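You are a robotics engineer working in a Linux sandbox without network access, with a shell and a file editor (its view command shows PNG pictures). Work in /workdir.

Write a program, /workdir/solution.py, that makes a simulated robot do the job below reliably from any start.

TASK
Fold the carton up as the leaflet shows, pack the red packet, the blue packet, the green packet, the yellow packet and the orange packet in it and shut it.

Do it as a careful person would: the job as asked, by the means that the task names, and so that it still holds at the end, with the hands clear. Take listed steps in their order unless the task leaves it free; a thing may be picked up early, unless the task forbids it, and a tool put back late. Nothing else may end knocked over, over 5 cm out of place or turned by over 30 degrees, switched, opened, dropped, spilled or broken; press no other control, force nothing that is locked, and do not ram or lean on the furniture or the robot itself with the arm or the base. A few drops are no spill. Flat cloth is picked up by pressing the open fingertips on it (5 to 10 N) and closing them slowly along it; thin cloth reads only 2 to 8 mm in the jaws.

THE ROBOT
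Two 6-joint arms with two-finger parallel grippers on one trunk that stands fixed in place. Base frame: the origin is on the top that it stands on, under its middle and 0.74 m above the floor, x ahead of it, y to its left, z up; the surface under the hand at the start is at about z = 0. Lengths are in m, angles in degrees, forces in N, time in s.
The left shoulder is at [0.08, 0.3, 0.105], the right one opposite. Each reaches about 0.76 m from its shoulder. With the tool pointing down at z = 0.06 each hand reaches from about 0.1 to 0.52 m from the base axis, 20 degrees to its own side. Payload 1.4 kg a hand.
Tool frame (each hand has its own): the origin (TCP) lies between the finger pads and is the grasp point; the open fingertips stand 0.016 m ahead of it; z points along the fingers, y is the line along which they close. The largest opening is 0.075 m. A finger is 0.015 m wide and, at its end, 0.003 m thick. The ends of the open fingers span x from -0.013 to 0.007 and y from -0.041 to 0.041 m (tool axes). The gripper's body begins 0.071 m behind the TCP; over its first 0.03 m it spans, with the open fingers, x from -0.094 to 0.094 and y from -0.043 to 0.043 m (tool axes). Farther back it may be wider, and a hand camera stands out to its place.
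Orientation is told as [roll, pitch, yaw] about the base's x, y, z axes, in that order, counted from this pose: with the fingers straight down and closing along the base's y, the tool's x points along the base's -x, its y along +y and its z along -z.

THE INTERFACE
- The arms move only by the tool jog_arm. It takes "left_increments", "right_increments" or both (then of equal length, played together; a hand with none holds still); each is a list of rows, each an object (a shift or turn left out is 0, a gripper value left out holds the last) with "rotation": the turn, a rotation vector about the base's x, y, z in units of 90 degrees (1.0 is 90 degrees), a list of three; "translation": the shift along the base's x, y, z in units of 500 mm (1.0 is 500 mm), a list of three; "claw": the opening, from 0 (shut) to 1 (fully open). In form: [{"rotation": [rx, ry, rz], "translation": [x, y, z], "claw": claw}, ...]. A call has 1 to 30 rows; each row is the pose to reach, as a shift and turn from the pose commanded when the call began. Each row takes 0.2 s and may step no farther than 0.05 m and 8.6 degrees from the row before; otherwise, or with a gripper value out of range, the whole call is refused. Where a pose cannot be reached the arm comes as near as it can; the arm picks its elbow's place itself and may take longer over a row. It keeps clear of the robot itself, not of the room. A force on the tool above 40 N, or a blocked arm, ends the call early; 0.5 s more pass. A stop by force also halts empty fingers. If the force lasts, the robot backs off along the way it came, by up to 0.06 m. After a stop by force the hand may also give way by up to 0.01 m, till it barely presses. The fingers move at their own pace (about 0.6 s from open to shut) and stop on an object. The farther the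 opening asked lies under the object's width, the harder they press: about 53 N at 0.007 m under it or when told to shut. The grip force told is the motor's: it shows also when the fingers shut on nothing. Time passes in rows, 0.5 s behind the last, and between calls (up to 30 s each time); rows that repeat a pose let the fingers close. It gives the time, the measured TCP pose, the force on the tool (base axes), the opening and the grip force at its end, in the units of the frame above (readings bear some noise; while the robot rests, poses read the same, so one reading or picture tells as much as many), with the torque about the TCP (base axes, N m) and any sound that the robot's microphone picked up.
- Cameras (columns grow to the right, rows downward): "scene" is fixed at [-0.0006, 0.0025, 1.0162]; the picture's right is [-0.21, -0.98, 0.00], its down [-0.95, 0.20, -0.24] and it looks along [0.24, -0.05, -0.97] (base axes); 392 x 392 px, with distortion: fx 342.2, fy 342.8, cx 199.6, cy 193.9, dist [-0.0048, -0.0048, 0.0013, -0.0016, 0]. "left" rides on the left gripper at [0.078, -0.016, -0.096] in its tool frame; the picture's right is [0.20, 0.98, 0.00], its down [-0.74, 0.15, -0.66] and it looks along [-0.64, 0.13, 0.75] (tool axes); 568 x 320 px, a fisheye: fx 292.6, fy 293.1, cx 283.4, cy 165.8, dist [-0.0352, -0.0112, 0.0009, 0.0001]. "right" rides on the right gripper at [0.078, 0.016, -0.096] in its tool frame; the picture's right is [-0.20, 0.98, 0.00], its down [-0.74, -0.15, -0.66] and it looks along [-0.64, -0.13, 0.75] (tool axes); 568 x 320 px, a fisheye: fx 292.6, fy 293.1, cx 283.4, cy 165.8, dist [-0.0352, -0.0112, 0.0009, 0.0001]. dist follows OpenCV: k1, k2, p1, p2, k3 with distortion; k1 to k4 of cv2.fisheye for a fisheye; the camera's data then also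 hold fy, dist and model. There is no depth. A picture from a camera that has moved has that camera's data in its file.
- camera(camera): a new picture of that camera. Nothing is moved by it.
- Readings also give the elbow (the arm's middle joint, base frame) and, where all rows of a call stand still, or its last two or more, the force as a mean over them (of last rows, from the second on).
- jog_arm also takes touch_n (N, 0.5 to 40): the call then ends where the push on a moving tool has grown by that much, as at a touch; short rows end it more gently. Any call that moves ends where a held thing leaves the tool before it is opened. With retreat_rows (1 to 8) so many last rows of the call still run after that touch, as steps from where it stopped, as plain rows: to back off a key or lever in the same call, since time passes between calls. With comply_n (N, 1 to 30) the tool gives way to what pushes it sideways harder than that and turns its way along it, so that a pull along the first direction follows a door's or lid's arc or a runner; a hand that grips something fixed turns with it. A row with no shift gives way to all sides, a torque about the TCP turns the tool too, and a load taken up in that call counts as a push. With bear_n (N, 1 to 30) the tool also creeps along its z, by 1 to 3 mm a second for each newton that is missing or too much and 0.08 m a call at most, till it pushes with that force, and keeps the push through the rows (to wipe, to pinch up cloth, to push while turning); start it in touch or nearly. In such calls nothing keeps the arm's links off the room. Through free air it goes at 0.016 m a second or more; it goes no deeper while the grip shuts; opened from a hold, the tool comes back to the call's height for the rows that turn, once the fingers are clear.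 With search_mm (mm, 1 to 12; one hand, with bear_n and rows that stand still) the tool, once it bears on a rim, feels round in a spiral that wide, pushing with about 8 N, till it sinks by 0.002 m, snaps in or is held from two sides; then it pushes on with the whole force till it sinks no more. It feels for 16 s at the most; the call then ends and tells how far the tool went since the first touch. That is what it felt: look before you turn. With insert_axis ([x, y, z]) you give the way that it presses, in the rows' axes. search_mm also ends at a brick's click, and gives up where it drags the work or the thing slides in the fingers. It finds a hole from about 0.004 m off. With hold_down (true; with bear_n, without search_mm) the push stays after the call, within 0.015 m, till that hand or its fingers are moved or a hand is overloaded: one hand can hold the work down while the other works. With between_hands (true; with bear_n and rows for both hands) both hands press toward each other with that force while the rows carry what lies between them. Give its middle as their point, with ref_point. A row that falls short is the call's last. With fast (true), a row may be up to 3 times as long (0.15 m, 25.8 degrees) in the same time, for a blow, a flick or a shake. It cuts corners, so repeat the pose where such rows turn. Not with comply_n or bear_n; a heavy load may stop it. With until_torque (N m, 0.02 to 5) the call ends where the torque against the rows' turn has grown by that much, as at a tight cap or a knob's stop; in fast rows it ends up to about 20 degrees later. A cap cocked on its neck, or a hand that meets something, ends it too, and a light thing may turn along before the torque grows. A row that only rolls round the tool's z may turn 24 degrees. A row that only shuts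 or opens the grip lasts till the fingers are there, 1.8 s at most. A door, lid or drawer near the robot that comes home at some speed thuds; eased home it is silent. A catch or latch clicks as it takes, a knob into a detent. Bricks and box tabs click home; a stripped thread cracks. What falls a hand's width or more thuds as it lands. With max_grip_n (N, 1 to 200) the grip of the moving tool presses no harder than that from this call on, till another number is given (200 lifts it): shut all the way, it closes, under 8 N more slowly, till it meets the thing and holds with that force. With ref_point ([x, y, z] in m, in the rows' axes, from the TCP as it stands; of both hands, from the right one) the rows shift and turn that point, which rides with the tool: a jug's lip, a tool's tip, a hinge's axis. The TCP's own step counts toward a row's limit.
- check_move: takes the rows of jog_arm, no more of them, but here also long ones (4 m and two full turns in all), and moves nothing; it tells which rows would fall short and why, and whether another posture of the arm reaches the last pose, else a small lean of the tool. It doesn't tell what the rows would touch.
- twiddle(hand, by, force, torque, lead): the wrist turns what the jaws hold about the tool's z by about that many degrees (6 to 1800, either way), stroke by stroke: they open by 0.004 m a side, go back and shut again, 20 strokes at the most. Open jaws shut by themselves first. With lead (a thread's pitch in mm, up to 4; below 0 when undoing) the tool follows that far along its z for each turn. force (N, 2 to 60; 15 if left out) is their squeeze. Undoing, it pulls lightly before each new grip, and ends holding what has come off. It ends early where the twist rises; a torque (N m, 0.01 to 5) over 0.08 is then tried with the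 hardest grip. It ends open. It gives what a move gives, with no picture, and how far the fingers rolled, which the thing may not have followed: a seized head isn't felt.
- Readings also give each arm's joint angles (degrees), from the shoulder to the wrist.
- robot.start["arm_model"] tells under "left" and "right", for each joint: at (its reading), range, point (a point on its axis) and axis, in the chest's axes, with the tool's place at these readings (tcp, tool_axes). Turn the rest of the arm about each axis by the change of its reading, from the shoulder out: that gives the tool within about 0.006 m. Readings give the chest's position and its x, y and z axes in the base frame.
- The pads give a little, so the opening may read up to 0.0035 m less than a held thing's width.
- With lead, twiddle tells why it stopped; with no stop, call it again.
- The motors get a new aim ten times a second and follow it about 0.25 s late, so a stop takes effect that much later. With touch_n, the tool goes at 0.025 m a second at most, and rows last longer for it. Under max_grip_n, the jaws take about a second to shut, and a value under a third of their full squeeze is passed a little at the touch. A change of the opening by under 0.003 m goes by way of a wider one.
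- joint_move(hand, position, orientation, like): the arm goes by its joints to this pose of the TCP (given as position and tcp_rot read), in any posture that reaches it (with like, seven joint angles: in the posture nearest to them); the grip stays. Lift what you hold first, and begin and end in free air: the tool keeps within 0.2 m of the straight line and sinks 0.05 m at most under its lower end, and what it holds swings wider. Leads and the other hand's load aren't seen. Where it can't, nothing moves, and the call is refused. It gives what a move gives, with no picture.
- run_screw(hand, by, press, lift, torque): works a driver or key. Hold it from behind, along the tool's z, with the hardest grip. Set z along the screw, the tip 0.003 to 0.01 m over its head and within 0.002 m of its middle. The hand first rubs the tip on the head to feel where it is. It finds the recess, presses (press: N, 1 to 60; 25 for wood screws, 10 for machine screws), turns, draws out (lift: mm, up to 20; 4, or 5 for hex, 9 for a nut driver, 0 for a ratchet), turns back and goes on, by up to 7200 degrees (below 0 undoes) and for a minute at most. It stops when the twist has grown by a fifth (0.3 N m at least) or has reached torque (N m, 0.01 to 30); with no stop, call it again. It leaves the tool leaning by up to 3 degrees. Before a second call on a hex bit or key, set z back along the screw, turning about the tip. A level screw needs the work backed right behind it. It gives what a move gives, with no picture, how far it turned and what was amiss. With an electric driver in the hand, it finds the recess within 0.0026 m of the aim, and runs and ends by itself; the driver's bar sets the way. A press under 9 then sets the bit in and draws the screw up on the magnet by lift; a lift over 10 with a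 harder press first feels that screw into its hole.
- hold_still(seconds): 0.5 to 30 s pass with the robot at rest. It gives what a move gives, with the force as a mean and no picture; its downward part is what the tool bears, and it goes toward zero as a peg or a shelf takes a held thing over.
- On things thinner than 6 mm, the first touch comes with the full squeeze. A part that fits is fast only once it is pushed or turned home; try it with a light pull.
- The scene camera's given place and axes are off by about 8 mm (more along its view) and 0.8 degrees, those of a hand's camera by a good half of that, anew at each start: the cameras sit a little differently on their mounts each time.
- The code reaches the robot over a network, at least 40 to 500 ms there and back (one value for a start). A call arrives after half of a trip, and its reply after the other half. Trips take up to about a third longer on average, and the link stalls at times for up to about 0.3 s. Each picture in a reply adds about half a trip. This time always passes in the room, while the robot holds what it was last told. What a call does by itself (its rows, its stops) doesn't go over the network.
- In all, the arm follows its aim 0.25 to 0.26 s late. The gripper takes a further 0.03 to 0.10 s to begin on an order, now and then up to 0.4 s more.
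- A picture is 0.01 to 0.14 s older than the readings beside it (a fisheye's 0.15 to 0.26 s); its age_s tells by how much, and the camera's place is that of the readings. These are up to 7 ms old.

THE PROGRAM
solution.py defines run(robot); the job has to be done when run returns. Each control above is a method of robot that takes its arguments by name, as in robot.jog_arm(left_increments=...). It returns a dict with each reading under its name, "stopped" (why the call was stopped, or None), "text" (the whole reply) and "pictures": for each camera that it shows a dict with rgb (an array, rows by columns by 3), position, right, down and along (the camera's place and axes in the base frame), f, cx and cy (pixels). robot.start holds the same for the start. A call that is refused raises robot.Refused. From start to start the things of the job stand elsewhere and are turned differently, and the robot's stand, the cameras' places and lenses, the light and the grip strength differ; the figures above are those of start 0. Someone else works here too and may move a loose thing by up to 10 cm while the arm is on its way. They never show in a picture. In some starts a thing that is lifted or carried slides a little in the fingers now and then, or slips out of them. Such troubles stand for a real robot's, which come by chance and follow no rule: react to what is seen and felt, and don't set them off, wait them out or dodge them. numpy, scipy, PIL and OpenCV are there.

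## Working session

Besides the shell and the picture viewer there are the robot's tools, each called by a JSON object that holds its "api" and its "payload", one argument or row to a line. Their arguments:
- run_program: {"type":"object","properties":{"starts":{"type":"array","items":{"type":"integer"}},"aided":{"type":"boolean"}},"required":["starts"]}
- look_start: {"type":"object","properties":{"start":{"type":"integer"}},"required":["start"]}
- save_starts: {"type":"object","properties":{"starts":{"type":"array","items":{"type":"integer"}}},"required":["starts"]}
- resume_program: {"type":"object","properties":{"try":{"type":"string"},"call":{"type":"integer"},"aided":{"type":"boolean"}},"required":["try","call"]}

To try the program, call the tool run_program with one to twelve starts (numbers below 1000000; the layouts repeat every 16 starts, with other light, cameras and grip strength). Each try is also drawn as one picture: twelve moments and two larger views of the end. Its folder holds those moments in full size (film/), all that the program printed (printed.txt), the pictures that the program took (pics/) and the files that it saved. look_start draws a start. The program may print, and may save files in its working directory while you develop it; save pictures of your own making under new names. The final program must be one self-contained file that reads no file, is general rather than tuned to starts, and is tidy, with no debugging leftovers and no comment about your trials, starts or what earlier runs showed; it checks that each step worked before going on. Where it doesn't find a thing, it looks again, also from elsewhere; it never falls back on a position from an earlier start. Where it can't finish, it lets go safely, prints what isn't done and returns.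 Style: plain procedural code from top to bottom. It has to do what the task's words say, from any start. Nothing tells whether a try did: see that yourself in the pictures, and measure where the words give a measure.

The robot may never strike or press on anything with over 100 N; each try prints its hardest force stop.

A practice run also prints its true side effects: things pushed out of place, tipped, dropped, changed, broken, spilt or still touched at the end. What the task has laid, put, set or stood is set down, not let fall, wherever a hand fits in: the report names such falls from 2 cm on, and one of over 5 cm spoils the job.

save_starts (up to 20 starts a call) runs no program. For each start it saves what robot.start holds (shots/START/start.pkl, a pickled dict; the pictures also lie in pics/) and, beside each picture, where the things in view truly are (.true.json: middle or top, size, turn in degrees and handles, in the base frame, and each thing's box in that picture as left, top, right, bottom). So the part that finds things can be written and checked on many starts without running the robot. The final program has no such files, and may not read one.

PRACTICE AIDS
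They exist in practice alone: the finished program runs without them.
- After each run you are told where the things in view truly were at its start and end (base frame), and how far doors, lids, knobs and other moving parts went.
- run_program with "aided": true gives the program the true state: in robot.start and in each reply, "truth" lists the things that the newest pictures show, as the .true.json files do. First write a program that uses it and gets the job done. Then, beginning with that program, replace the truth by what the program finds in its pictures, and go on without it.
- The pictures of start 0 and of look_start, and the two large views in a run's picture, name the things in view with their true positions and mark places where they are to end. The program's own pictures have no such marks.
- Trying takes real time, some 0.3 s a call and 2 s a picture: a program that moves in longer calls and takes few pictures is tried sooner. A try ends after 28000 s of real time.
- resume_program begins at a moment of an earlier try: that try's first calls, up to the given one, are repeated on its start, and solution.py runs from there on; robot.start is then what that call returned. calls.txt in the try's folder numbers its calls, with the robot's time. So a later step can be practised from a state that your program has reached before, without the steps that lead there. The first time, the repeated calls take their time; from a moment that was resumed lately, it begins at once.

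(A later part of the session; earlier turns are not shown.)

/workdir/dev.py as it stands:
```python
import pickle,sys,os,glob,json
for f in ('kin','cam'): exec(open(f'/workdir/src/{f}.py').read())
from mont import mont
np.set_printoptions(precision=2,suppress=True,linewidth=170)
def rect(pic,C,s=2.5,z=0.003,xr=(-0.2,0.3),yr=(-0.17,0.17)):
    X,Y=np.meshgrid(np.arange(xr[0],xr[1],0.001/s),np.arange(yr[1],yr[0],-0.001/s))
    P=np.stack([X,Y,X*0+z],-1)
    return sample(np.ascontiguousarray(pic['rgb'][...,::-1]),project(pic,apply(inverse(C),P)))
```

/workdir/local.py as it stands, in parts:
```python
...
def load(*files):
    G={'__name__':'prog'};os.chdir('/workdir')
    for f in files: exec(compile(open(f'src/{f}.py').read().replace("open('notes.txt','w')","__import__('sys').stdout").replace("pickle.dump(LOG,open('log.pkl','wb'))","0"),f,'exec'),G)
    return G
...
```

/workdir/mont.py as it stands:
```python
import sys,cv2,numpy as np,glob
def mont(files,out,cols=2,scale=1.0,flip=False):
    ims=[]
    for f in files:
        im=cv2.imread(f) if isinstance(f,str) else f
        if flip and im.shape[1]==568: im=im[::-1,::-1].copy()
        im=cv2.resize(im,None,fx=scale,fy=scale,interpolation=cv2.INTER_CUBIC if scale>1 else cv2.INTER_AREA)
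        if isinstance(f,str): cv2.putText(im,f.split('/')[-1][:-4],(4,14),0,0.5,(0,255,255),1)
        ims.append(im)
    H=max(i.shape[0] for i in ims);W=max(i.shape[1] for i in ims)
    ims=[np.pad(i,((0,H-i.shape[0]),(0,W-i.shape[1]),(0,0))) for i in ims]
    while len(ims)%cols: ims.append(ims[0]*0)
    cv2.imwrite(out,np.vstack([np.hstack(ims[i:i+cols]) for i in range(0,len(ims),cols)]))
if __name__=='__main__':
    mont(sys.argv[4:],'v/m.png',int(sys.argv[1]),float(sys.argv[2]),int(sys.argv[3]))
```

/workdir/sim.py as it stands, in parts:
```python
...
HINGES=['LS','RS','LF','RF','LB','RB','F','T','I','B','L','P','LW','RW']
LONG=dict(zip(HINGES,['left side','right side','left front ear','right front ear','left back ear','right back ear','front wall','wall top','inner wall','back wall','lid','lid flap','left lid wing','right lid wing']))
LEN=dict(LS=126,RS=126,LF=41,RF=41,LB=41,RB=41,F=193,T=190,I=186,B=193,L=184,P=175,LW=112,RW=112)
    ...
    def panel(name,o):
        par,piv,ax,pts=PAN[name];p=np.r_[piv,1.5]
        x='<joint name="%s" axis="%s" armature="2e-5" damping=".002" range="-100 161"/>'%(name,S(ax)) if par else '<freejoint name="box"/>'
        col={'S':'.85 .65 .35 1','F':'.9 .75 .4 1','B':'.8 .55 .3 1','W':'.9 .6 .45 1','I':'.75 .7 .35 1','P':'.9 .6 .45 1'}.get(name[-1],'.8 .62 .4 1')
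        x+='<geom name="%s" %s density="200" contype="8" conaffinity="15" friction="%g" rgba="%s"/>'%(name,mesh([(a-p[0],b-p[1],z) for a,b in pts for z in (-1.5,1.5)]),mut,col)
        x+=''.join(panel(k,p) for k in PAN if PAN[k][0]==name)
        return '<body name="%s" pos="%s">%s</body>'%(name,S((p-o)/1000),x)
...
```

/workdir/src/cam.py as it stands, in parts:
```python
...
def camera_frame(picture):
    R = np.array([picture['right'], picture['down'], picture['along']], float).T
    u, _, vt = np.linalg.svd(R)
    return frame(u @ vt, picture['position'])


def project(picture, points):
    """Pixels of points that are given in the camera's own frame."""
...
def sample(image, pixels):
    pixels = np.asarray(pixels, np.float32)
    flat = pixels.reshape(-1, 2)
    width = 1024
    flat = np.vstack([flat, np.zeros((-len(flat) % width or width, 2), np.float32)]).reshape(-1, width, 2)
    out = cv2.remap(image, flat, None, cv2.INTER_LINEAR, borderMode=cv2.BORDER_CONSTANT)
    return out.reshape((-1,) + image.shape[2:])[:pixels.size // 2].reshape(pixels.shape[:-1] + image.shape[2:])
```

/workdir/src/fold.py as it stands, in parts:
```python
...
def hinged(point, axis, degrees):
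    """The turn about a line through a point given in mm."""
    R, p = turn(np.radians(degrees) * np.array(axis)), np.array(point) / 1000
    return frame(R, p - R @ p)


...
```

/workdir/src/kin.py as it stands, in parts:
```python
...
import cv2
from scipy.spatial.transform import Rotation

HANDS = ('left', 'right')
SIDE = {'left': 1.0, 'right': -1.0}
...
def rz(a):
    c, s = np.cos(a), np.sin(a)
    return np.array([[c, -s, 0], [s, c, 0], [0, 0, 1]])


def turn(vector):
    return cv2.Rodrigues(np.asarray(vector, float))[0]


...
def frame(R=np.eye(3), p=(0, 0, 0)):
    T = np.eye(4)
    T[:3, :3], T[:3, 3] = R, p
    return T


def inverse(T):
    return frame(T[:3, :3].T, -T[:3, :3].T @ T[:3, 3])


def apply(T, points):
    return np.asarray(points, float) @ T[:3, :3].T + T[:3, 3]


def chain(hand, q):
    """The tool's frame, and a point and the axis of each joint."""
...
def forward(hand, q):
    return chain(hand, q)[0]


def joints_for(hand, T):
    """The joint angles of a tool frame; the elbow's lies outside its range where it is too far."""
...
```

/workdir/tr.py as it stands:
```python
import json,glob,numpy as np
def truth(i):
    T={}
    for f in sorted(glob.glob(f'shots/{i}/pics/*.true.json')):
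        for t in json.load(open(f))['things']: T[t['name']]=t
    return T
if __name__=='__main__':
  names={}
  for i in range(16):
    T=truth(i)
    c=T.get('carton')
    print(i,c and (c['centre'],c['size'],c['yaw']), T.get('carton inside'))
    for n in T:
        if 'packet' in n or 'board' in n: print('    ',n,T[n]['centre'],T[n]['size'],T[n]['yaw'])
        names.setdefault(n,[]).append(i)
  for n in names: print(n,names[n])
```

View /workdir/v/m.png

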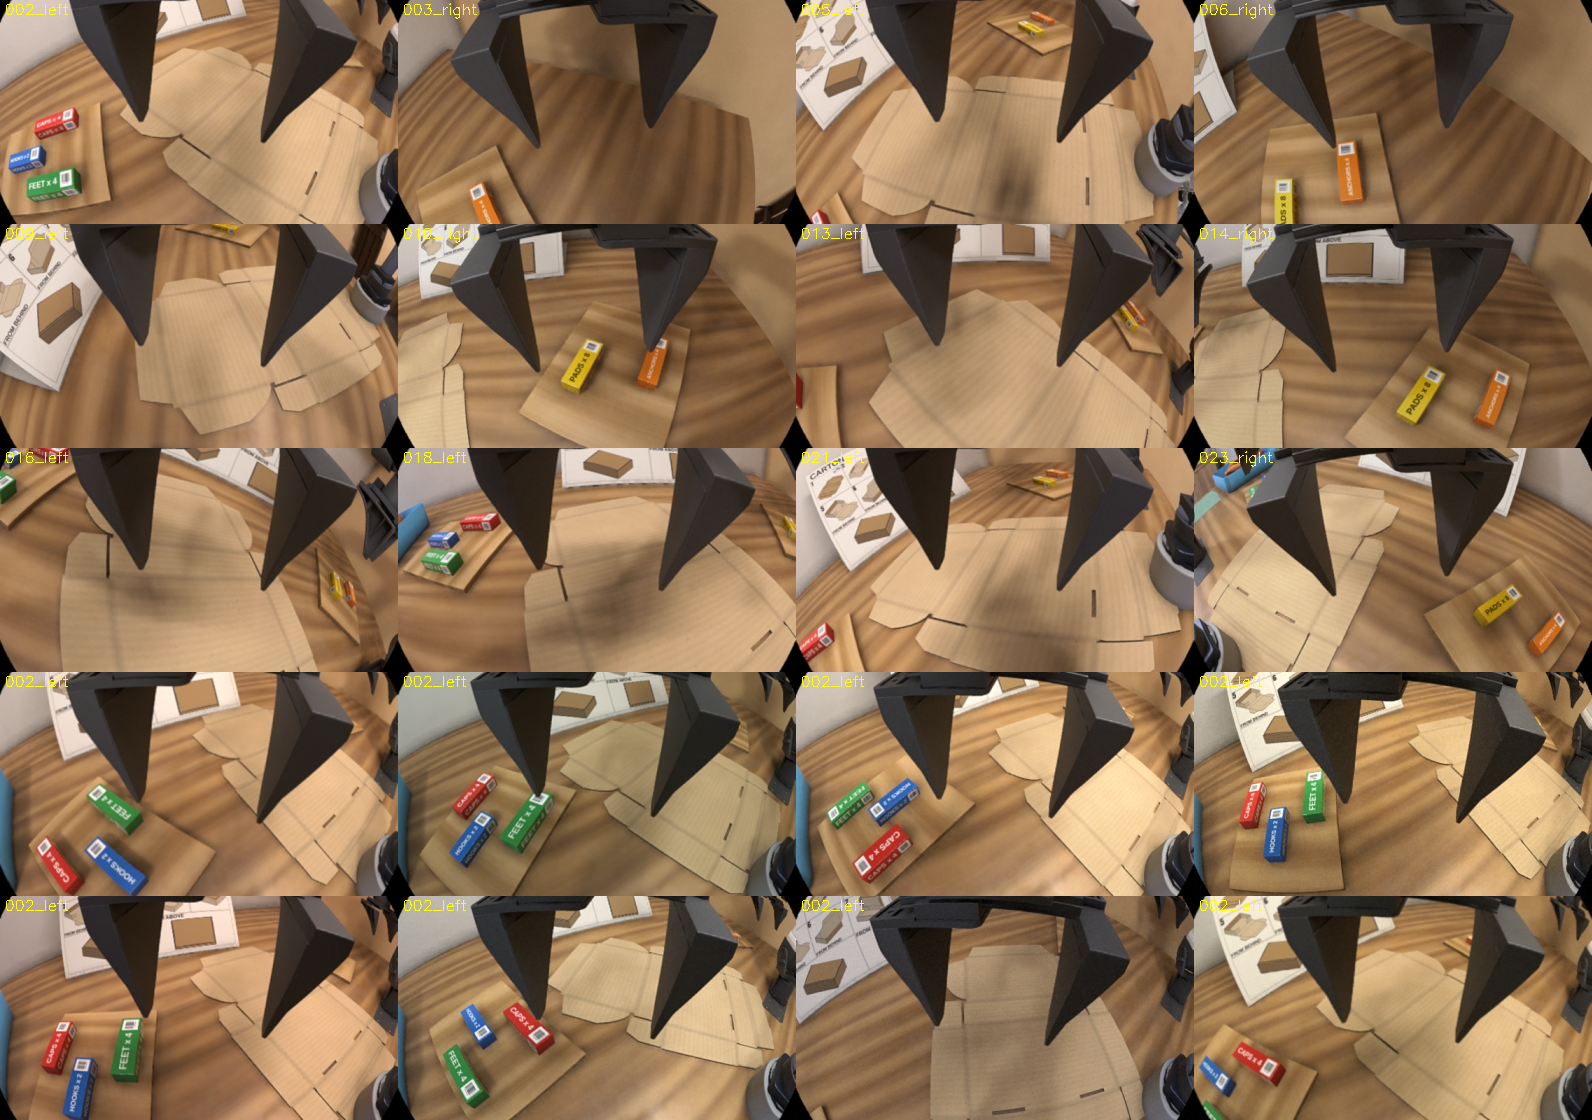

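```bash
cd /workdir && cat > src/see.py <<'E'


# ---------------------------------------------------------------- the carton's cut (mm; x toward the lid, z inward)
def band(start, end, width, tapered=None):
    return [(start, -width), (start, width), (end, tapered or width), (end, -(tapered or width))]


# Each panel with its parent and its corners; the first two corners lie on its crease.
PANELS = {'base': (None, band(-66.5, 66.6, 96.5)),
          'front': ('base', band(-66.5, -111.5, 96.5)),
          'top': ('front', band(-111.5, -118.3, 93.1)),
          'inner': ('top', band(-118.3, -161.4, 93.1, 90.5)),
          'back': ('base', band(66.6, 111.6, 96.5)),
          'lid': ('back', band(111.6, 234.6, 91.9)),
          'flap': ('lid', band(234.6, 272.6, 87.8, 75.4))}
for name, parent, corners in (
        ('side', 'base', [(-63.2, 96.5), (63.2, 96.5), (63.2, 141.6), (-63.2, 141.6)]),
        ('front ear', '{} side', [(-63.2, 99.9), (-63.2, 139.7), (-101.3, 139.7), (-121.7, 129.6), (-121.7, 99.9)]),
        ('back ear', '{} side', [(63.2, 99.9), (63.2, 139.7), (96.7, 139.7), (116.3, 129.6), (116.3, 99.9)]),
        ('wing', 'lid', [(228.9, 91.9), (117, 91.9), (120.4, 101), (131.1, 113), (146.9, 123), (159.6, 129.1),
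                         (214.7, 129.1)])):
    PANELS.update({f'{hand} {name}': (parent.format(hand), np.array(corners) * (1, SIDE[hand])) for hand in HANDS})
CREASES = list(PANELS)[1:]
SLOTS = [((-59.8, 37), (-59.8, 70)), ((-59.8, -37), (-59.8, -70))]


def hinged(point, axis, degrees):
    """The turn about a line through a point given in mm."""
    R, p = turn(np.radians(degrees) * np.array(axis)), np.array(point) / 1000
    return frame(R, p - R @ p)


def placed(x, y, yaw):
    return frame(rz(np.radians(yaw)), (x, y, 0))


def borders(name):
    """The starts, ends and outward normals of a panel's borders."""
    starts = np.c_[PANELS[name][1], np.zeros(len(PANELS[name][1]))]
    ends = np.roll(starts, -1, 0)
    out = np.cross(ends - starts, (0, 0, 1))
    return starts, ends, out / np.linalg.norm(out, axis=1)[:, None] * np.sign(out[0] @ (starts[0] - starts.mean(0)))


BORDERS = {name: borders(name) for name in PANELS}


def panel_frames(box, angles):
    frames = {'base': box}
    for name, angle in zip(CREASES, angles):
        starts, _, out = BORDERS[name]
        frames[name] = frames[PANELS[name][0]] @ hinged(starts[0] + (0, 0, 1.5), (-out[0, 1], out[0, 0], 0), angle)
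    return frames


def pieces(start, end, length=6.0):
    """A line given in mm as short pieces in m."""
    marks = np.linspace(start, end, max(2, round(np.linalg.norm(np.subtract(end, start)) / length) + 1)) / 1000
    return np.stack([marks[:-1], marks[1:]], 1)


def hidden(points, eye, frames):
    """Which of the points lie behind a panel."""
    behind = np.zeros(len(points), bool)
    for name, (starts, _, out) in BORDERS.items():
        normals = np.vstack([out, (0, 0, 1), (0, 0, -1)])
        levels = np.r_[(out * starts).sum(1) - 0.3, 2.6, -0.4] / 1000
        near, far = (apply(inverse(frames[name]), p) @ normals.T - levels for p in (points, eye))
        share = near / (near - far + 1e-12)
        behind |= np.where(near > far, share, 0).max(1, initial=0) < np.where(near > far, 1, share).min(1, initial=1)
    return behind


def carton_lines(box, angles, eye):
    """For each panel, in its own frame, the pieces of edges and creases that show from this place."""
    frames, lines = panel_frames(box, angles), {}
    bends = dict(zip(CREASES, np.radians(angles)))
    for name, (starts, ends, out) in BORDERS.items():
        seen_from = apply(inverse(frames[name]), eye) * 1000
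        if name == 'base':
            found = [pieces((*a, 3), (*b, 3)) for a, b in SLOTS]
        else:
            corner = (0, 0, 1.5) - out[0] * 1.5 * np.tan(np.clip(bends[name], 0, 2) / 2)
            found = [pieces(starts[0] + shift, ends[0] + shift) for shift in ((0, 0, 1.5) + corner, (0, 0, 0))]
            for a, b, normal in zip(starts[1:], ends[1:], out[1:]):
                up = (0, 0, 1.5 + np.sign(seen_from[2]) * (0.5 if normal @ (seen_from - a) > 0 else 1.5))
                if not any(parent == name and BORDERS[child][2][0] @ normal < -0.999 for child, (parent, _) in PANELS.items()):
                    found.append(pieces(a + up, b + up))
        lines[name] = np.vstack(found)
    shows = ~hidden(np.vstack([apply(frames[name], line.mean(1)) for name, line in lines.items()]), eye, frames)
    parts = np.split(shows, np.cumsum([len(line) for line in lines.values()]))
    return {name: line[part] for (name, line), part in zip(lines.items(), parts)}


# ---------------------------------------------------------------- fitting lines to a picture
def edge_peaks(image, free, ends, reach, polarity):
    """Across each piece, the places and weights of the most marked steps and thin lines."""
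    way = ends[:, 1] - ends[:, 0]
    across = way[:, ::-1] * (-1, 1) / (np.linalg.norm(way, axis=1)[:, None] + 1e-9)
    offsets = np.arange(-reach - 5, reach + 5.1, 0.5)
    grid = ends.mean(1)[:, None] + across[:, None] * offsets[:, None]
    profile = np.mean([sample(image, grid + way[:, None] * k) for k in np.linspace(-0.5, 0.5, 5)], 0)
    step, line = (gaussian_filter1d(profile, width, axis=1, order=order) for width, order in ((2.0, 1), (2.8, 2)))
    step -= gaussian_filter1d(profile, 8, axis=1, order=1)
    energy = np.maximum(polarity * step[..., 0], 0) if polarity else np.sqrt((step ** 2 + (3.6 * line) ** 2).sum(2))
    clear = sample(free, grid) > 0.99
    floor = np.clip(3.5 * np.median(energy[clear]), 0.005, 0.014) if clear.any() else 1
    tops = (energy >= np.roll(energy, 1, 1)) & (energy > np.roll(energy, -1, 1)) & clear & (np.abs(offsets) <= reach)
    best = np.argsort(-energy * tops, 1)[:, :8]
    strength = np.take_along_axis(energy * tops, best, 1) ** 2
    rival = np.take_along_axis(maximum_filter1d(energy * tops, 13, 1), best, 1) ** 2
    return across, offsets[best], strength / (rival + floor ** 2), clear[:, len(offsets) // 2]


def fit_lines(picture, image, free, model, mean, spread, polarity=0):
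    """The state near its mean whose lines lie best on the picture's edges, with its spread and the pieces' hits.

    model(state) gives a function that tells, for nearby states, the ends of the visible pieces in the camera's frame.
    """
    root = np.linalg.cholesky(spread)
    unit, luck = np.eye(len(mean)), np.random.default_rng(0)
    best = np.zeros(len(mean))
    for scatter, tries in ((1.0, 60), (0.3, 20), (0.05, 1)):
        state = mean + root @ best
        lines = model(state)
        ends = project(picture, lines(state))
        shifts = np.stack([project(picture, lines(state + 0.001 * column)).mean(1) for column in root.T], 2)
        shifts = (shifts - ends.mean(1)[..., None]) / 0.001
        reach = int(np.clip(2.5 * scatter * np.percentile(np.linalg.norm(shifts, axis=(1, 2)), 97), 6, 70))
        across, places, weights, clear = edge_peaks(image, free, ends, reach, polarity)
        J = (shifts * across[..., None]).sum(1)
        worth = clear * np.clip(np.linalg.norm(ends[:, 1] - ends[:, 0], axis=1) / 5, 0.2, 1.3)
        places = places + (J @ best)[:, None]
        guesses = best + scatter * luck.normal(size=(tries, len(mean))) * np.linspace(0, 1.4, tries)[:, None]
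        for loose in (0.3, 0.25, 0.2, 0.15, 0.1, 0.07, 0.05, 0.03, 0.02, 0, 0, 0):
            variance = 1.2 ** 2 + (J * J).sum(1) * loose ** 2 * scatter
            near = weights * np.exp(-0.5 * (places - (guesses @ J.T)[..., None]) ** 2 / variance[:, None])
            total = near.sum(2)
            pull = worth * total / (total + 0.25) / (5 * variance)
            sureness = (J.T * pull[:, None]) @ J + unit
            aims = (near * places).sum(2) / (total + 1e-12)
            guesses = np.linalg.solve(sureness, ((pull * aims) @ J)[..., None])[..., 0]
        hits = near.max(2) * worth
        k = np.argmax(hits.sum(1) - 0.7 * (guesses ** 2).sum(1))
        best = guesses[k]
    return dict(mean=mean + root @ best, spread=root @ np.linalg.solve(sureness[k], root.T), hits=hits[k], worth=worth,
                score=hits[k].sum() - 0.2 * worth.sum() - 0.7 * best @ best, ends=ends)


# ---------------------------------------------------------------- what is known of the arms and the carton
# One state holds, in mm and degrees: each arm's joint errors, joint play and camera mount, the carton's place and creases.
JOINTS = {'left': np.arange(0, 6), 'right': np.arange(6, 12)}
MOUNT = {'left': np.arange(12, 18), 'right': np.arange(18, 24)}
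PLAY, PLACE, BENDS = np.arange(24, 30), np.arange(30, 33), np.arange(33, 33 + len(CREASES))
PLAY_SPREAD = [0.25, 0.12, 0.12, 0.25, 0.3, 0.3]
CAMERA_PLACE = {'left': (78.2, -16.27, -96.15), 'right': (78.2, 16.27, -96.15)}
CAMERA_TURN = {'left': (-34.35, -27.95, 74.67), 'right': (-29.5, -36.25, 96.8)}
FINGER_OUTLINE = np.array([(-24.6, 0, -10), (-3.9, 0, 16), (7.96, 0, 16), (7.96, 2.7, 16), (7.96, 7.55, -10.8), (7.96, 15.57, -30)])
FINGER_SECTIONS = [(16, -4, 2.7), (-10, -24.6, 7.4), (-33, -50, 17), (-50, -94, 24), (-72, -94, 24)]
known = {'mean': np.zeros(BENDS[-1] + 1),
         'spread': np.diag(np.r_[[1.0, 1.0, 1.2, 1.8, 1.8, 1.8] * 2, [4, 4, 5, 0.5, 0.5, 0.5] * 2, PLAY_SPREAD,
                                 [100] * 3, [0.05] * len(CREASES)] ** 2)}


def suppose(index, values, spreads):
    """Put new beliefs in place of the old ones."""
    known['spread'][index, :] = known['spread'][:, index] = 0
    known['spread'][index, index] = np.square(spreads)
    known['mean'][index] = values


def mount(hand, error=np.zeros(6)):
    return frame(turn(np.radians(error[3:])) @ turn(np.radians(CAMERA_TURN[hand])), (CAMERA_PLACE[hand] + error[:3]) / 1000)


def tool_seen(view, hand, state):
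    return forward(hand, view['joints'][hand] + np.radians(state[JOINTS[hand]] + state[PLAY]))


def eye_frame(view, state):
    return tool_seen(view, view['hand'], state) @ mount(view['hand'], state[MOUNT[view['hand']]])


def box_frame(state):
    return placed(*state[PLACE] / (1000, 1000, 1))


def prepare(hand, picture, joints, widths):
    """A picture with what is needed to read it."""
    logs = np.log(picture['rgb'].astype(np.float32) + 10)
    shades = logs @ np.array([[0.25, 0.5, 0.25], [-0.9, 0.6, 0.3]], np.float32).T
    joints = {**joints, hand: joints_for(hand, camera_frame(picture) @ inverse(mount(hand)))}
    return dict(picture, hand=hand, joints=joints, widths=widths, shades=shades)


def unmasked(view):
    """Where in the picture neither a finger nor the lens's rim hides the room."""
    free = (cv2.blur(view['rgb'].max(2), (5, 5)) > 14).astype(np.uint8)
    to_eye = inverse(eye_frame(view, known['mean']))
    for hand in HANDS:
        T, half = to_eye @ tool_seen(view, hand, known['mean']), view['widths'][hand] * 500
        for side in (1, -1):
            rings = [[(x, side * (half + y), z) for x in (back, 8) for y in (0, thick * (1 if x > 0 else 0.6))]
                     for z, back, thick in FINGER_SECTIONS]
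            for a, b in zip(rings, rings[1:]):
                corners = apply(T, np.array(a + b) / 1000)
                if (corners[:, 2] > 0.01).all():
                    cv2.fillConvexPoly(free, cv2.convexHull(project(view, corners).round().astype(np.int32)), 0)
    return cv2.erode(free, np.ones((7, 7), np.uint8), borderValue=0).astype(np.float32)


def fit_mount(view):
    """Learn from the outline of the open fingers how the camera sits on the hand."""
    hand = view['hand']
    outline = FINGER_OUTLINE + (0, OPENING * 500, 0)
    lines = np.vstack([pieces(a, b, 2.5) for way in (outline, outline[::-1] * (1, -1, 1)) for a, b in zip(way, way[1:])])
    red = view['rgb'][..., [0, 0]].astype(np.float32) / 400
    return fit_lines(view, red, np.ones(red.shape[:2], np.float32),
                     lambda _: lambda state: apply(inverse(mount(hand, state[MOUNT[hand]])), lines),
                     known['mean'], known['spread'], polarity=-1)


def fit_carton(view):
    names = []

    def model(guess):
        lines = carton_lines(box_frame(guess), guess[BENDS], eye_frame(view, guess)[:3, 3])
        names[:] = [name for name, line in lines.items() for _ in line]

        def ends(state):
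            frames = panel_frames(inverse(eye_frame(view, state)) @ box_frame(state), state[BENDS])
            return np.vstack([apply(frames[name], line) for name, line in lines.items()])
        return ends

    fit = fit_lines(view, view['shades'], unmasked(view), model, known['mean'], known['spread'])
    return dict(fit, names=np.array(names))


def ground(view, height, cell):
    """A grid of points over the table and their pixels."""
    x, y = np.meshgrid(np.arange(-0.1, 0.62, cell), np.arange(-0.7, 0.7, cell))
    points = np.stack([x, y, np.full(x.shape, height)], -1)
    return points, project(view, apply(inverse(eye_frame(view, known['mean'])), points))


def blank_places(view, count=4, cell=0.004):
    """The likeliest places of the flat blank: where its outline parts lighter card from darker table."""
    points, pixels = ground(view, 0.003, cell)
    free = sample(unmasked(view), pixels)
    red, _, blue = np.moveaxis(sample(cv2.blur(view['rgb'], (3, 3)), pixels).astype(np.float32), -1, 0)
    free = cv2.erode(free * (red > 1.25 * blue), np.ones((3, 3), np.uint8))
    light = sample(cv2.blur(view['shades'], (3, 3)), pixels) @ np.float32([1, 2])
    light = cv2.GaussianBlur(light * free, (0, 0), 1.5) / (cv2.GaussianBlur(free, (0, 0), 1.5) + 1e-6)
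    slope = np.array(np.gradient(light)[::-1]) * free
    slope = [cv2.GaussianBlur(part / (np.hypot(*slope) + 0.03), (0, 0), 1.5) for part in slope]
    yaws, size, scores = np.arange(-72, 73, 3), round(0.3 / cell), []
    for yaw in yaws:
        shape = np.zeros((2 * size + 1,) * 2, np.float32)
        for starts, _, _ in BORDERS.values():
            cv2.fillConvexPoly(shape, (apply(placed(0, 0, yaw), starts)[:, :2] / 1000 / cell + size).round().astype(np.int32), 1)
        scores.append(sum(cv2.filter2D(part, -1, rim, borderType=cv2.BORDER_CONSTANT)
                          for part, rim in zip(slope, np.gradient(shape)[::-1])))
    scores = np.array(scores) * (np.hypot(points[..., 0] - 0.2, points[..., 1]) < 0.28)
    tops = np.argsort(-scores * (scores == maximum_filter(scores, (5, 9, 9))), None)[:count]
    return [(*points[row, column, :2] * 1000, yaws[k]) for k, row, column in zip(*np.unravel_index(tops, scores.shape))]


def find_blank(view):
    fits = []
    for place in blank_places(view):
        suppose(PLACE, place, (15, 15, 4))
        fits.append(fit_carton(view))
    return max(fits, key=lambda fit: fit['score'])


def believe(fit):
    known.update(mean=fit['mean'].copy(), spread=(fit['spread'] + fit['spread'].T) / 2)
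    suppose(PLAY, 0, PLAY_SPREAD)
E
sed -i 's/^from scipy.spatial.transform import Rotation/from scipy.ndimage import gaussian_filter1d, maximum_filter, maximum_filter1d\n&/' src/kin.py
cat >> dev.py <<'E'
import time,copy
from tr import truth
exec(open('/workdir/src/see.py').read())
KNOWN0=copy.deepcopy(known)
def views(run):
    L=pickle.load(open(f'runs/{run}/log.pkl','rb'))
    return [dict(prepare(l[0],l[1],{h:l[2][h]['read'] for h in HANDS},{h:l[2][h].get('width',l[2][h]['claw']*.075) for h in HANDS}),arms=l[2],truth=l[3],n=l[4]) for l in L if l[0] in HANDS]
OPENING=.075
def drawn(view,fit,s=1,text=''):
    v=cv2.resize(view['rgb'][...,::-1],None,fx=s,fy=s,interpolation=cv2.INTER_CUBIC)
    for e,h,w in zip(fit['ends'],fit['hits'],fit['worth']):
        if w>0: cv2.circle(v,tuple(((e.mean(0)+.5)*s-.5).round().astype(int)),1,(0,160,0) if h>.4*w else (255,0,0),-1)
    v=v[::-1,::-1].copy();cv2.putText(v,text,(4,14),0,.5,(0,255,255),1);return v
E
cat > t22.py <<'E'
from dev import *
ims=[]
for s in map(int,sys.argv[1:]):
    known.update(copy.deepcopy(KNOWN0));V=views(f'049_start{s}');c=truth(s)['carton'];tr=np.array([c['centre'][0]*1000,c['centre'][1]*1000,c['yaw']+90]);t=time.time()
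    L=[v for v in V[2:] if v['hand']=='left'];R=[v for v in V[2:] if v['hand']=='right']
    for v in (L[1],R[5]):
        f=fit_mount(v);believe(f);print(s,'mount %.2f'%(f['hits'].sum()/f['worth'].sum()),known['mean'][MOUNT[v['hand']]],np.sqrt(np.diag(known['spread']))[MOUNT[v['hand']]])
    print(np.array(blank_places(L[1]))[0]-tr,np.array(blank_places(R[5]))[0]-tr)
    q=[]
    for i,v in enumerate([L[1],R[5],L[2],R[6],L[0],R[4]]+L[3:7]+R[7:11]):
        f=find_blank(v) if i==0 else fit_carton(v);believe(f);q.append('%d/%d'%(f['hits'].sum(),f['worth'].sum()))
        if i<3: ims.append(drawn(v,f))
    print(*q);print('  err',known['mean'][PLACE]-tr,known['mean'][:12],'%.0f s'%(time.time()-t))
print(np.sqrt(np.diag(known['spread']))[:33])
mont(ims[:12],'v/m.png',3)
E
python3 t22.py 1 2 4 9
```

```text
1 mount 0.94 [-5.95  1.03  5.51 -0.19 -0.16  0.1 ] [0.72 1.08 0.96 0.36 0.44 0.42]
1 mount 0.95 [-3.42  0.35 -1.49 -0.26 -0.06  0.15] [0.79 1.13 1.06 0.37 0.45 0.42]
[  3. -29.  -1.] [-17. -17.   2.]
174/392 151/402 129/262 178/438 175/379 157/398 160/341 124/270 88/194 160/382 120/313 127/297 115/275 172/444
  err [-5.95  2.12  1.46] [ 0.68 -0.01  0.72  1.93  0.67  0.44  1.9  -0.28 -0.43 -0.42 -0.45 -0.03] 24 s
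2 mount 0.97 [ 0.25 -0.83  2.05  0.    0.    0.02] [0.78 1.12 1.06 0.36 0.45 0.43]
2 mount 0.93 [ 4.87  4.39 -0.79 -0.07  0.11 -0.1 ] [0.85 1.14 1.15 0.36 0.45 0.43]
[-6.  3.  2.] [-2. -9.  2.]
219/452 152/474 146/310 186/478 202/394 129/394 162/330 131/282 140/298 198/389 121/310 106/307 136/336 146/459
  err [ 3.13  1.53 -0.54] [-0.44 -0.13 -0.01 -1.14  1.41  0.46 -0.32 -0.34  0.15 -0.9   0.65  1.07] 14 s
4 mount 0.96 [ 2.05 -0.28 -2.13 -0.15 -0.04  0.08] [0.82 1.15 1.12 0.36 0.45 0.43]
4 mount 0.97 [ 2.54 -2.36  4.67  0.13  0.11  0.05] [0.76 1.11 1.04 0.35 0.45 0.43]
[  5. -23.  -2.] [  1. -11.   1.]
198/441 154/421 130/289 181/452 172/352 140/355 147/304 133/284 100/221 170/424 99/233 116/330 127/311 168/467
  err [-1.93  2.38  1.07] [ 1.65 -0.15  0.82  1.68  0.05  1.46  1.46 -0.58  0.35 -1.36  0.07  1.35] 27 s
9 mount 0.94 [ 0.34 -2.07 -5.3  -0.1   0.02  0.09] [0.85 1.16 1.15 0.37 0.45 0.43]
9 mount 0.95 [-3.52 -0.33  6.7  -0.16  0.02  0.08] [0.72 1.08 0.97 0.35 0.44 0.42]
[  6. -16.   3.] [-6.  8.  0.]
164/390 172/420 189/439 106/248 148/367 149/349 107/271 108/338 168/372 167/416 98/360 119/342 106/252 151/351
  err [-9.18 -0.18  1.15] [ 0.34  0.59  0.02  1.45 -1.17  1.94  0.59 -0.45  0.81 -0.06 -0.56  0.05] 21 s
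[0.26 0.31 0.33 0.28 0.21 0.51 0.24 0.33 0.35 0.28 0.23 0.49 0.51 0.86 0.91 0.19 0.21 0.4  0.48 0.83 0.78 0.2  0.23 0.39 0.25 0.12 0.12 0.25 0.3  0.3  1.12 1.21 0.21]
```

View /workdir/v/m.png

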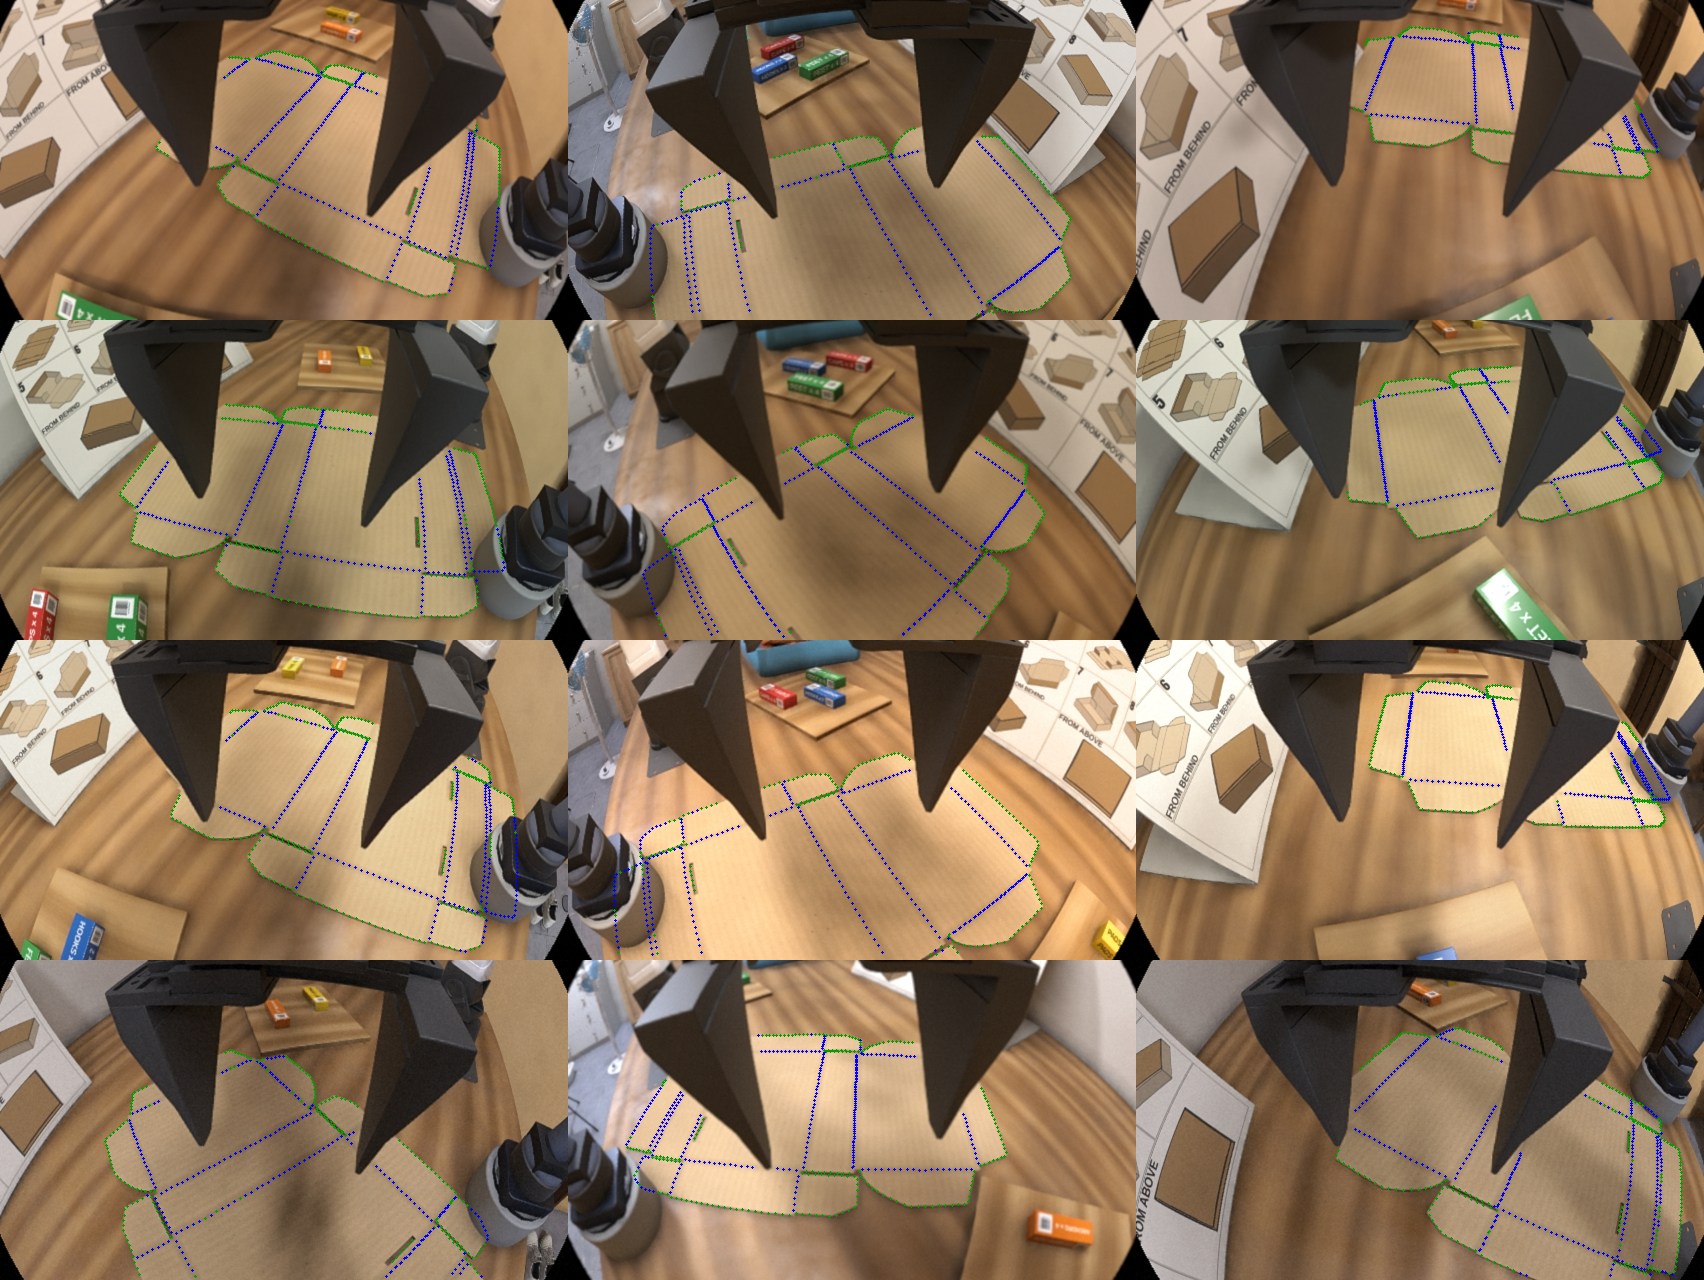

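```bash
cd /workdir && python3 - <<'E'
s=open('src/see.py').read()
s=s.replace("""            found = [pieces(starts[0] + shift, ends[0] + shift) for shift in ((0, 0, 1.5) + corner, (0, 0, 0))]
""","""            found = [pieces(starts[0] + shift, ends[0] + shift) for shift in ((0, 0, 1.5) + corner, (0, 0, 0))
                     if bends[name] > 0.3]
""")
open('src/see.py','w').write(s)
E
cat >> dev.py <<'E'
CEN={'carton':(0,0),'carton lid':(173.1,0),'carton lid flap':(252.7,0),'carton back wall':(89.1,0),'carton front wall':(-89,0),'carton wall top':(-114.9,0),'carton inner wall':(-140.9,0)}
for h in HANDS: CEN.update({f'carton {h} {n}':(x,y*SIDE[h]) for n,x,y in (('side',0,119),('back ear',88.5,119.7),('front ear',-92.3,119.7),('lid wing',175.7,108.7))})
def true_place(T):
    from scipy.optimize import least_squares
    K=[k for k in CEN if k in T];f=lambda x:np.concatenate([apply(placed(x[0],x[1],x[2]),(*CEN[k],0))[:2]-np.array(T[k]['centre'][:2])*1000 for k in K])
    c=T['carton'];r=least_squares(f,[c['centre'][0]*1000,c['centre'][1]*1000,c['yaw']+90]);return r.x
E
cat > t23.py <<'E'
from dev import *
D={}
for s in map(int,sys.argv[1:]):
    known.update(copy.deepcopy(KNOWN0));V=views(f'049_start{s}');T=truth(s)
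    for v in V: T.update({t['name']:t for t in v['truth'] or []})
    tr=true_place(T)
    L=[v for v in V[2:] if v['hand']=='left'];R=[v for v in V[2:] if v['hand']=='right']
    for v in (L[1],R[5],L[3],R[7],L[5],R[9]): believe(fit_mount(v))
    M=known['mean'].copy();suppose(PLACE,tr,(3,3,.5));S=[L[1],R[5],L[2],R[6],L[0],R[4]]+L[3:7]+R[7:11];F=[]
    for v in S: f=fit_carton(v);believe(f);F.append(f['mean'])
    out=[]
    for v,m in zip(S,F):
        h=v['hand'];known['mean']=M.copy();known['spread']=np.eye(len(M))*1e-6;suppose(PLACE,tr,.01);suppose(PLAY,m[JOINTS[h]]+m[PLAY],1.5)
        f=fit_carton(v);suppose(PLAY,f['mean'][PLAY],2);f=fit_carton(v)
        out.append(dict(h=h,n=v['n'],q=v['joints'][h],d=f['mean'][PLAY],W=np.linalg.inv(f['spread'][np.ix_(PLAY,PLAY)])-np.eye(6)/4.01,M=M[MOUNT[h]],arm=v['arms'][h],hit=f['hits'].sum()/f['worth'].sum()))
    out.sort(key=lambda o:o['n']);pickle.dump(out,open(f'v/free{s}.pkl','wb'))
E
(python3 t23.py 1 2 3 4 5 & python3 t23.py 6 7 8 9 10; wait) ; python3 - <<'E'
from dev import *
for s in (1,9):
  for o in pickle.load(open(f'v/free{s}.pkl','rb')): print(o['h'][0],np.degrees(o['q']).round(),o['d'],np.degrees(o['arm']['sent']-o['arm']['read']).round(1),'%.2f'%o['hit'])
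print(np.sqrt(np.diag(np.linalg.inv(o['W']))))
E
```

```text
Traceback (most recent call last):
  File "/workdir/t23.py", line 10, in <module>
    for v in S: f=fit_carton(v);believe(f);F.append(f['mean'])
                  ~~~~~~~~~~^^^
  File "<string>", line 236, in fit_carton
  File "<string>", line 126, in fit_lines
  File "<string>", line 228, in model
  File "<string>", line 90, in carton_lines
ValueError: need at least one array to concatenate
Traceback (most recent call last):
  File "/workdir/t23.py", line 10, in <module>
    for v in S: f=fit_carton(v);believe(f);F.append(f['mean'])
                  ~~~~~~~~~~^^^
  File "<string>", line 236, in fit_carton
  File "<string>", line 126, in fit_lines
  File "<string>", line 228, in model
  File "<string>", line 90, in carton_lines
ValueError: need at least one array to concatenate
Traceback (most recent call last):
  File "<stdin>", line 3, in <module>
FileNotFoundError: [Errno 2] No such file or directory: 'v/free1.pkl'
```

```bash
cd /workdir && sed -i 's/lines\[name\] = np.vstack(found)/lines[name] = np.vstack(found + [np.zeros((0, 2, 3))])/' src/see.py && export OMP_NUM_THREADS=1 OPENBLAS_NUM_THREADS=1 && time (python3 t23.py 1 2 3 4 5 & python3 t23.py 6 7 8 9 10; wait) ; python3 - <<'E'
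from dev import *
for s in (1,9):
  for o in pickle.load(open(f'v/free{s}.pkl','rb')): print(o['h'][0],np.degrees(o['q']).round(),o['d'],np.degrees(o['arm']['sent']-o['arm']['read']).round(1),'%.2f'%o['hit'])
print(np.sqrt(np.diag(np.linalg.inv(o['W']))))
E
```

```text
l [-45. -13.  22.  76.  -0.   0.] [ 1.92  2.04 -1.17  1.6   0.54  3.04] [-0.4 -0.5  0.9  0.9  1.2 -1.1] 0.75
l [-58.   1.  10.  75.   0.  17.] [ 1.58  1.2  -0.6   1.67  0.92  2.01] [-0.1  1.  -1.2  0.8  1.   1.3] 0.75
l [-32.  16.  -4.  78.   0.  68.] [ 0.31  2.18 -2.67  2.64  0.43  0.63] [-0.1  1.2 -1.7  1.5  0.6  1.1] 0.80
l [-27.  20.   0.  68. -20.  19.] [ 0.36  2.79 -3.25  3.56  0.89  2.02] [ 0.2 -1.7  1.1 -1.3 -1.2 -1.3] 0.81
l [-39. -13.  38.  45. -22. -31.] [ 1.83  2.48 -1.74  3.71  0.58  3.94] [-0.7 -0.9  1.2 -1.7  1.3 -1.8] 0.82
l [-58.  -4.  28.  61.  10. -44.] [ 1.27  1.04 -0.98  2.22  0.91  2.4 ] [-0.4  0.7 -1.2  1.   1.3 -1.1] 0.81
l [-70. -19.  36.  60.  13.  -0.] [3.17 0.99 0.01 1.22 0.21 3.63] [-0.5 -0.9  1.1 -0.3  0.9  1.2] 0.72
r [ 45. -13.  23.  76.   1.   0.] [ 0.33  0.16 -0.52 -0.93 -0.47 -0.29] [ 0.3 -0.9  1.   0.7 -0.4  0.6] 0.71
r [ 58.   0.  11.  75.  -0. -17.] [ 0.86 -0.01 -0.69 -0.56 -0.67  0.64] [ 0.4  0.8 -1.4  1.1 -1.1 -1.2] 0.68
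r [ 32.  15.  -3.  78.  -0. -68.] [ 1.57 -0.46 -0.42 -0.43 -0.95  1.85] [-0.2  1.2 -1.6  1.4 -0.9 -1.1] 0.71
r [ 27.  20.   1.  67.  20. -19.] [ 0.75  0.24 -0.97  0.09 -1.09 -0.46] [-0.4 -1.7  0.8 -1.   1.5  1.2] 0.80
r [ 39. -13.  39.  45.  22.  31.] [ 0.12  0.01 -0.66  0.19 -0.85 -1.05] [ 0.6 -0.8  1.  -1.5 -1.4  1.7] 0.75
r [ 58.  -5.  29.  61. -10.  45.] [ 0.55  0.38 -1.14 -0.17 -0.38 -0.23] [ 0.3  1.2 -1.5  1.  -1.4  0.8] 0.80
r [ 70. -20.  36.  60. -12.  -0.] [ 0.47  0.   -0.76 -0.25 -0.52  0.18] [ 0.9 -0.7  1.1 -0.1 -1.2 -0.7] 0.69
l [-45. -12.  23.  75.   0.  -0.] [ 0.67  1.06 -0.73  1.27 -0.56  3.45] [-0.1 -1.3  0.8  1.4  0.9 -0.8] 0.75
l [-58.   1.  10.  75.   0.  17.] [ 1.02  1.25 -0.73  1.52 -0.33  2.75] [-0.4  0.9 -1.4  1.4  0.9  0.9] 0.70
l [-32.  16.  -4.  79.   0.  67.] [ 0.37  1.62 -2.    1.62 -0.81  1.62] [ 0.3  1.5 -1.7  1.4  0.9  1.5] 0.75
l [-27.  20.   1.  68. -20.  19.] [ 0.55  2.08 -2.42  3.18 -0.3   4.42] [ 0.3 -1.8  0.7 -1.  -1.1 -1.3] 0.88
l [-39. -13.  38.  45. -22. -31.] [ 1.08  2.91 -2.09  3.14 -0.6   5.66] [-0.3 -0.7  1.1 -1.7  0.9 -1.6] 0.72
l [-58.  -4.  28.  61.  10. -45.] [ 1.63  2.43 -1.7   1.31 -1.36  4.29] [-0.1  1.3 -1.6  1.4  0.9 -0.7] 0.73
l [-70. -19.  36.  60.  13.  -0.] [ 1.38  1.2  -0.03  1.02 -0.36  2.93] [-0.6 -0.7  1.1 -0.4  0.9  1. ] 0.72
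r [ 46. -12.  22.  76.   1.   0.] [-0.56  0.54 -0.4   0.13 -0.57 -0.49] [ 0.2 -0.8  1.   0.5 -0.4  0.6] 0.72
r [ 59.   0.  10.  75.  -0. -17.] [-0.7   0.54 -0.38  0.2  -0.43  0.2 ] [ 0.3  1.3 -1.5  1.1 -1.  -1.1] 0.72
r [ 32.  16.  -4.  78.  -0. -67.] [ 0.15  0.72 -1.49  1.   -0.4   1.17] [-0.5  0.7 -1.7  1.8 -0.8 -1.6] 0.72
r [ 27.  20.   0.  68.  20. -19.] [-0.09  1.08 -1.57  1.72 -0.94 -1.54] [-0.3 -1.7  1.  -1.2  1.3  1.2] 0.67
r [ 40. -13.  38.  45.  22.  32.] [-1.02  0.5  -0.37  0.99 -0.43 -1.83] [ 0.2 -0.6  0.9 -1.4 -0.8  1. ] 0.71
r [ 58.  -4.  28.  61. -10.  44.] [-0.82  0.4  -0.83  0.59  0.47 -1.51] [ 0.4  1.1 -1.6  1.3 -1.1  1.2] 0.75
r [ 71. -19.  36.  60. -13.   1.] [-1.02  0.67 -0.14  0.08 -0.33 -0.7 ] [-0.  -1.1  1.1 -0.1 -0.7 -1.4] 0.71
[0.77 0.35 0.48 0.71 0.52 1.05]
real	1m51.033s
user	2m32.337s
sys	0m0.697s
```

```bash
cd /workdir && cat > t24.py <<'E'
from dev import *
TIP=np.array([.0015,0,.016])
O=[dict(o,s=s) for s in range(1,11) for o in pickle.load(open(f'v/free{s}.pkl','rb'))]
def grav(h,q):
    T,P,A=chain(h,q);ms=[(1,1.3,(P[1]+P[2])/2),(2,.9,(P[2]+P[3])/2),(3,.46,P[4]+A[4]*.05),(4,.35,P[4]),(5,.55,apply(T,(-.044,0,-.09))),(5,.15,apply(T,(.078,0,-.1)))]
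    return np.array([sum(np.cross(c-P[i],(0,0,-9.81*m))@A[i] for k,m,c in ms if k>=i) for i in range(6)])
for o in O:
    h=o['h'];T,P,A=chain(h,o['q']+np.radians(o['d']));tp=apply(T,TIP);tw=lambda a,p:np.r_[np.cross(a,tp-p)*1000*np.pi/180,a];sh=lambda v:np.r_[v,0,0,0]
    J=np.array([tw(a,p) for a,p in zip(A,P)]).T;cam=apply(T,mount(h,o['M'])[:3,3]);o['J']=J;o['y']=J@o['d'];o['C']=J@np.linalg.inv(o['W'])@J.T
    g=grav(h,o['q']);u=lambda v:v/np.linalg.norm(v);E=np.eye(3);s=SIDE[h];o['g']=g
    o['F']=dict(off=J,mt=np.array([sh(v) for v in T[:3,:3].T]).T,mr=np.array([tw(a,tp) for a in T[:3,:3].T]).T,
      base=np.array([sh(v) for v in E]).T,tilt=np.array([tw(a,P[0]) for a in E[:2]]).T,
      link=np.array([sh(u(P[1]-P[0])),sh(u(P[2]-P[1])),sh(u(P[3]-P[2])),sh(u(P[4]-P[3]))]).T,
      twist=np.array([tw(u(P[2]-P[1]),P[1]),tw(u(P[3]-P[2]),P[2]),tw(u(P[4]-P[3]),P[3])]).T,
      flex=(J*g)[:,1:],gsign=(J*np.tanh(g/.05))[:,3:],way=J*np.sign(o['arm']['sent']-o['arm']['read']),gain=J*(o['q']-np.radians([-45*s,0,20,65,0,0])),
      sin2=np.hstack([J*np.sin(2*o['q']),J*np.cos(2*o['q'])]))
def fit(local,glob,hand={},play=(.05,)*6,cs=.4,show=False):
    cols={};n=0;pr=[]
    def key(o): return [((k,o['s'],o['h']),k,v) for k,v in local.items()]+[((k,),k,v) for k,v in glob.items()]+[((k,o['h']),k,v) for k,v in hand.items()]
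    for o in O:
        for K,k,v in key(o):
            if K not in cols: m=o['F'][k].shape[1];cols[K]=slice(n,n+m);n+=m;pr+=list(np.ones(m)*v)
    pr=np.array(pr);A=np.zeros((len(O),6,n));Y=[];Ls=[];ld=0
    for i,o in enumerate(O):
        for K,k,v in key(o): A[i][:,cols[K]]=o['F'][k]
        C=o['C']*cs**2+o['J']@np.diag(np.square(play))@o['J'].T;Ls.append(np.linalg.inv(np.linalg.cholesky(C)));Y.append(o['y']);ld+=np.linalg.slogdet(C)[1]
    Ls=np.array(Ls);Y=np.array(Y);B=(Ls@A).reshape(-1,n)*pr;y=(Ls@Y[...,None]).ravel();H=B.T@B+np.eye(n);x=np.linalg.solve(H,B.T@y);r=y-B@x
    R=Y-A@(x*pr);ev=.5*(r@r+x@x+ld+np.linalg.slogdet(H)[1])
    if show:
        print('ev %.0f chi %.2f'%(ev,r.std()),'rms',R.std(0))
        for K,c in cols.items():
            if len(K)<3: print('   ',K,(x*pr)[c])
        for k in local: Z=np.array([(x*pr)[c] for K,c in cols.items() if len(K)==3 and K[0]==k]);print('    local',k,Z.mean(0),Z.std(0))
    fit.R=R;fit.x={K:(x*pr)[c] for K,c in cols.items()}
    return ev
if __name__=='__main__':
  L=dict(off=1.2,mt=.4,mr=.5);fit(L,{},show=True)
  for k,v in dict(mt=3,mr=1,base=3,tilt=.5,link=3,twist=.5,flex=.5,gsign=.5,way=.3,gain=.5,sin2=.3).items():
    print(k,'glob %.0f hand %.0f local %.0f'%(fit(L,{k:v}),fit(L,{},{k:v}),fit({**L,k:v},{})))
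E
python3 t24.py
```

```text
ev 6327 chi 3.80 rms [1.64 1.93 1.73 0.34 0.3  0.55]
    local off [-0.    0.17  0.15  0.13 -0.25  0.46] [0.84 0.76 0.74 1.69 1.15 2.95]
    local mt [-1.94  0.01 -1.31] [0.97 1.45 1.52]
    local mr [0.09 0.02 0.07] [0.5  0.28 1.47]
mt glob 5657 hand 5592 local 5018
mr glob 6332 hand 6259 local 6239
base glob 5980 hand 5906 local 3928
tilt glob 6159 hand 5936 local 5558
link glob 5974 hand 5971 local 5308
twist glob 6285 hand 5557 local 5029
flex glob 4893 hand 5008 local 4880
gsign glob 5291 hand 5295 local 4873
way glob 4574 hand 4584 local 3864
gain glob 3975 hand 3986 local 2810
sin2 glob 5136 hand 3627 local 2515
```

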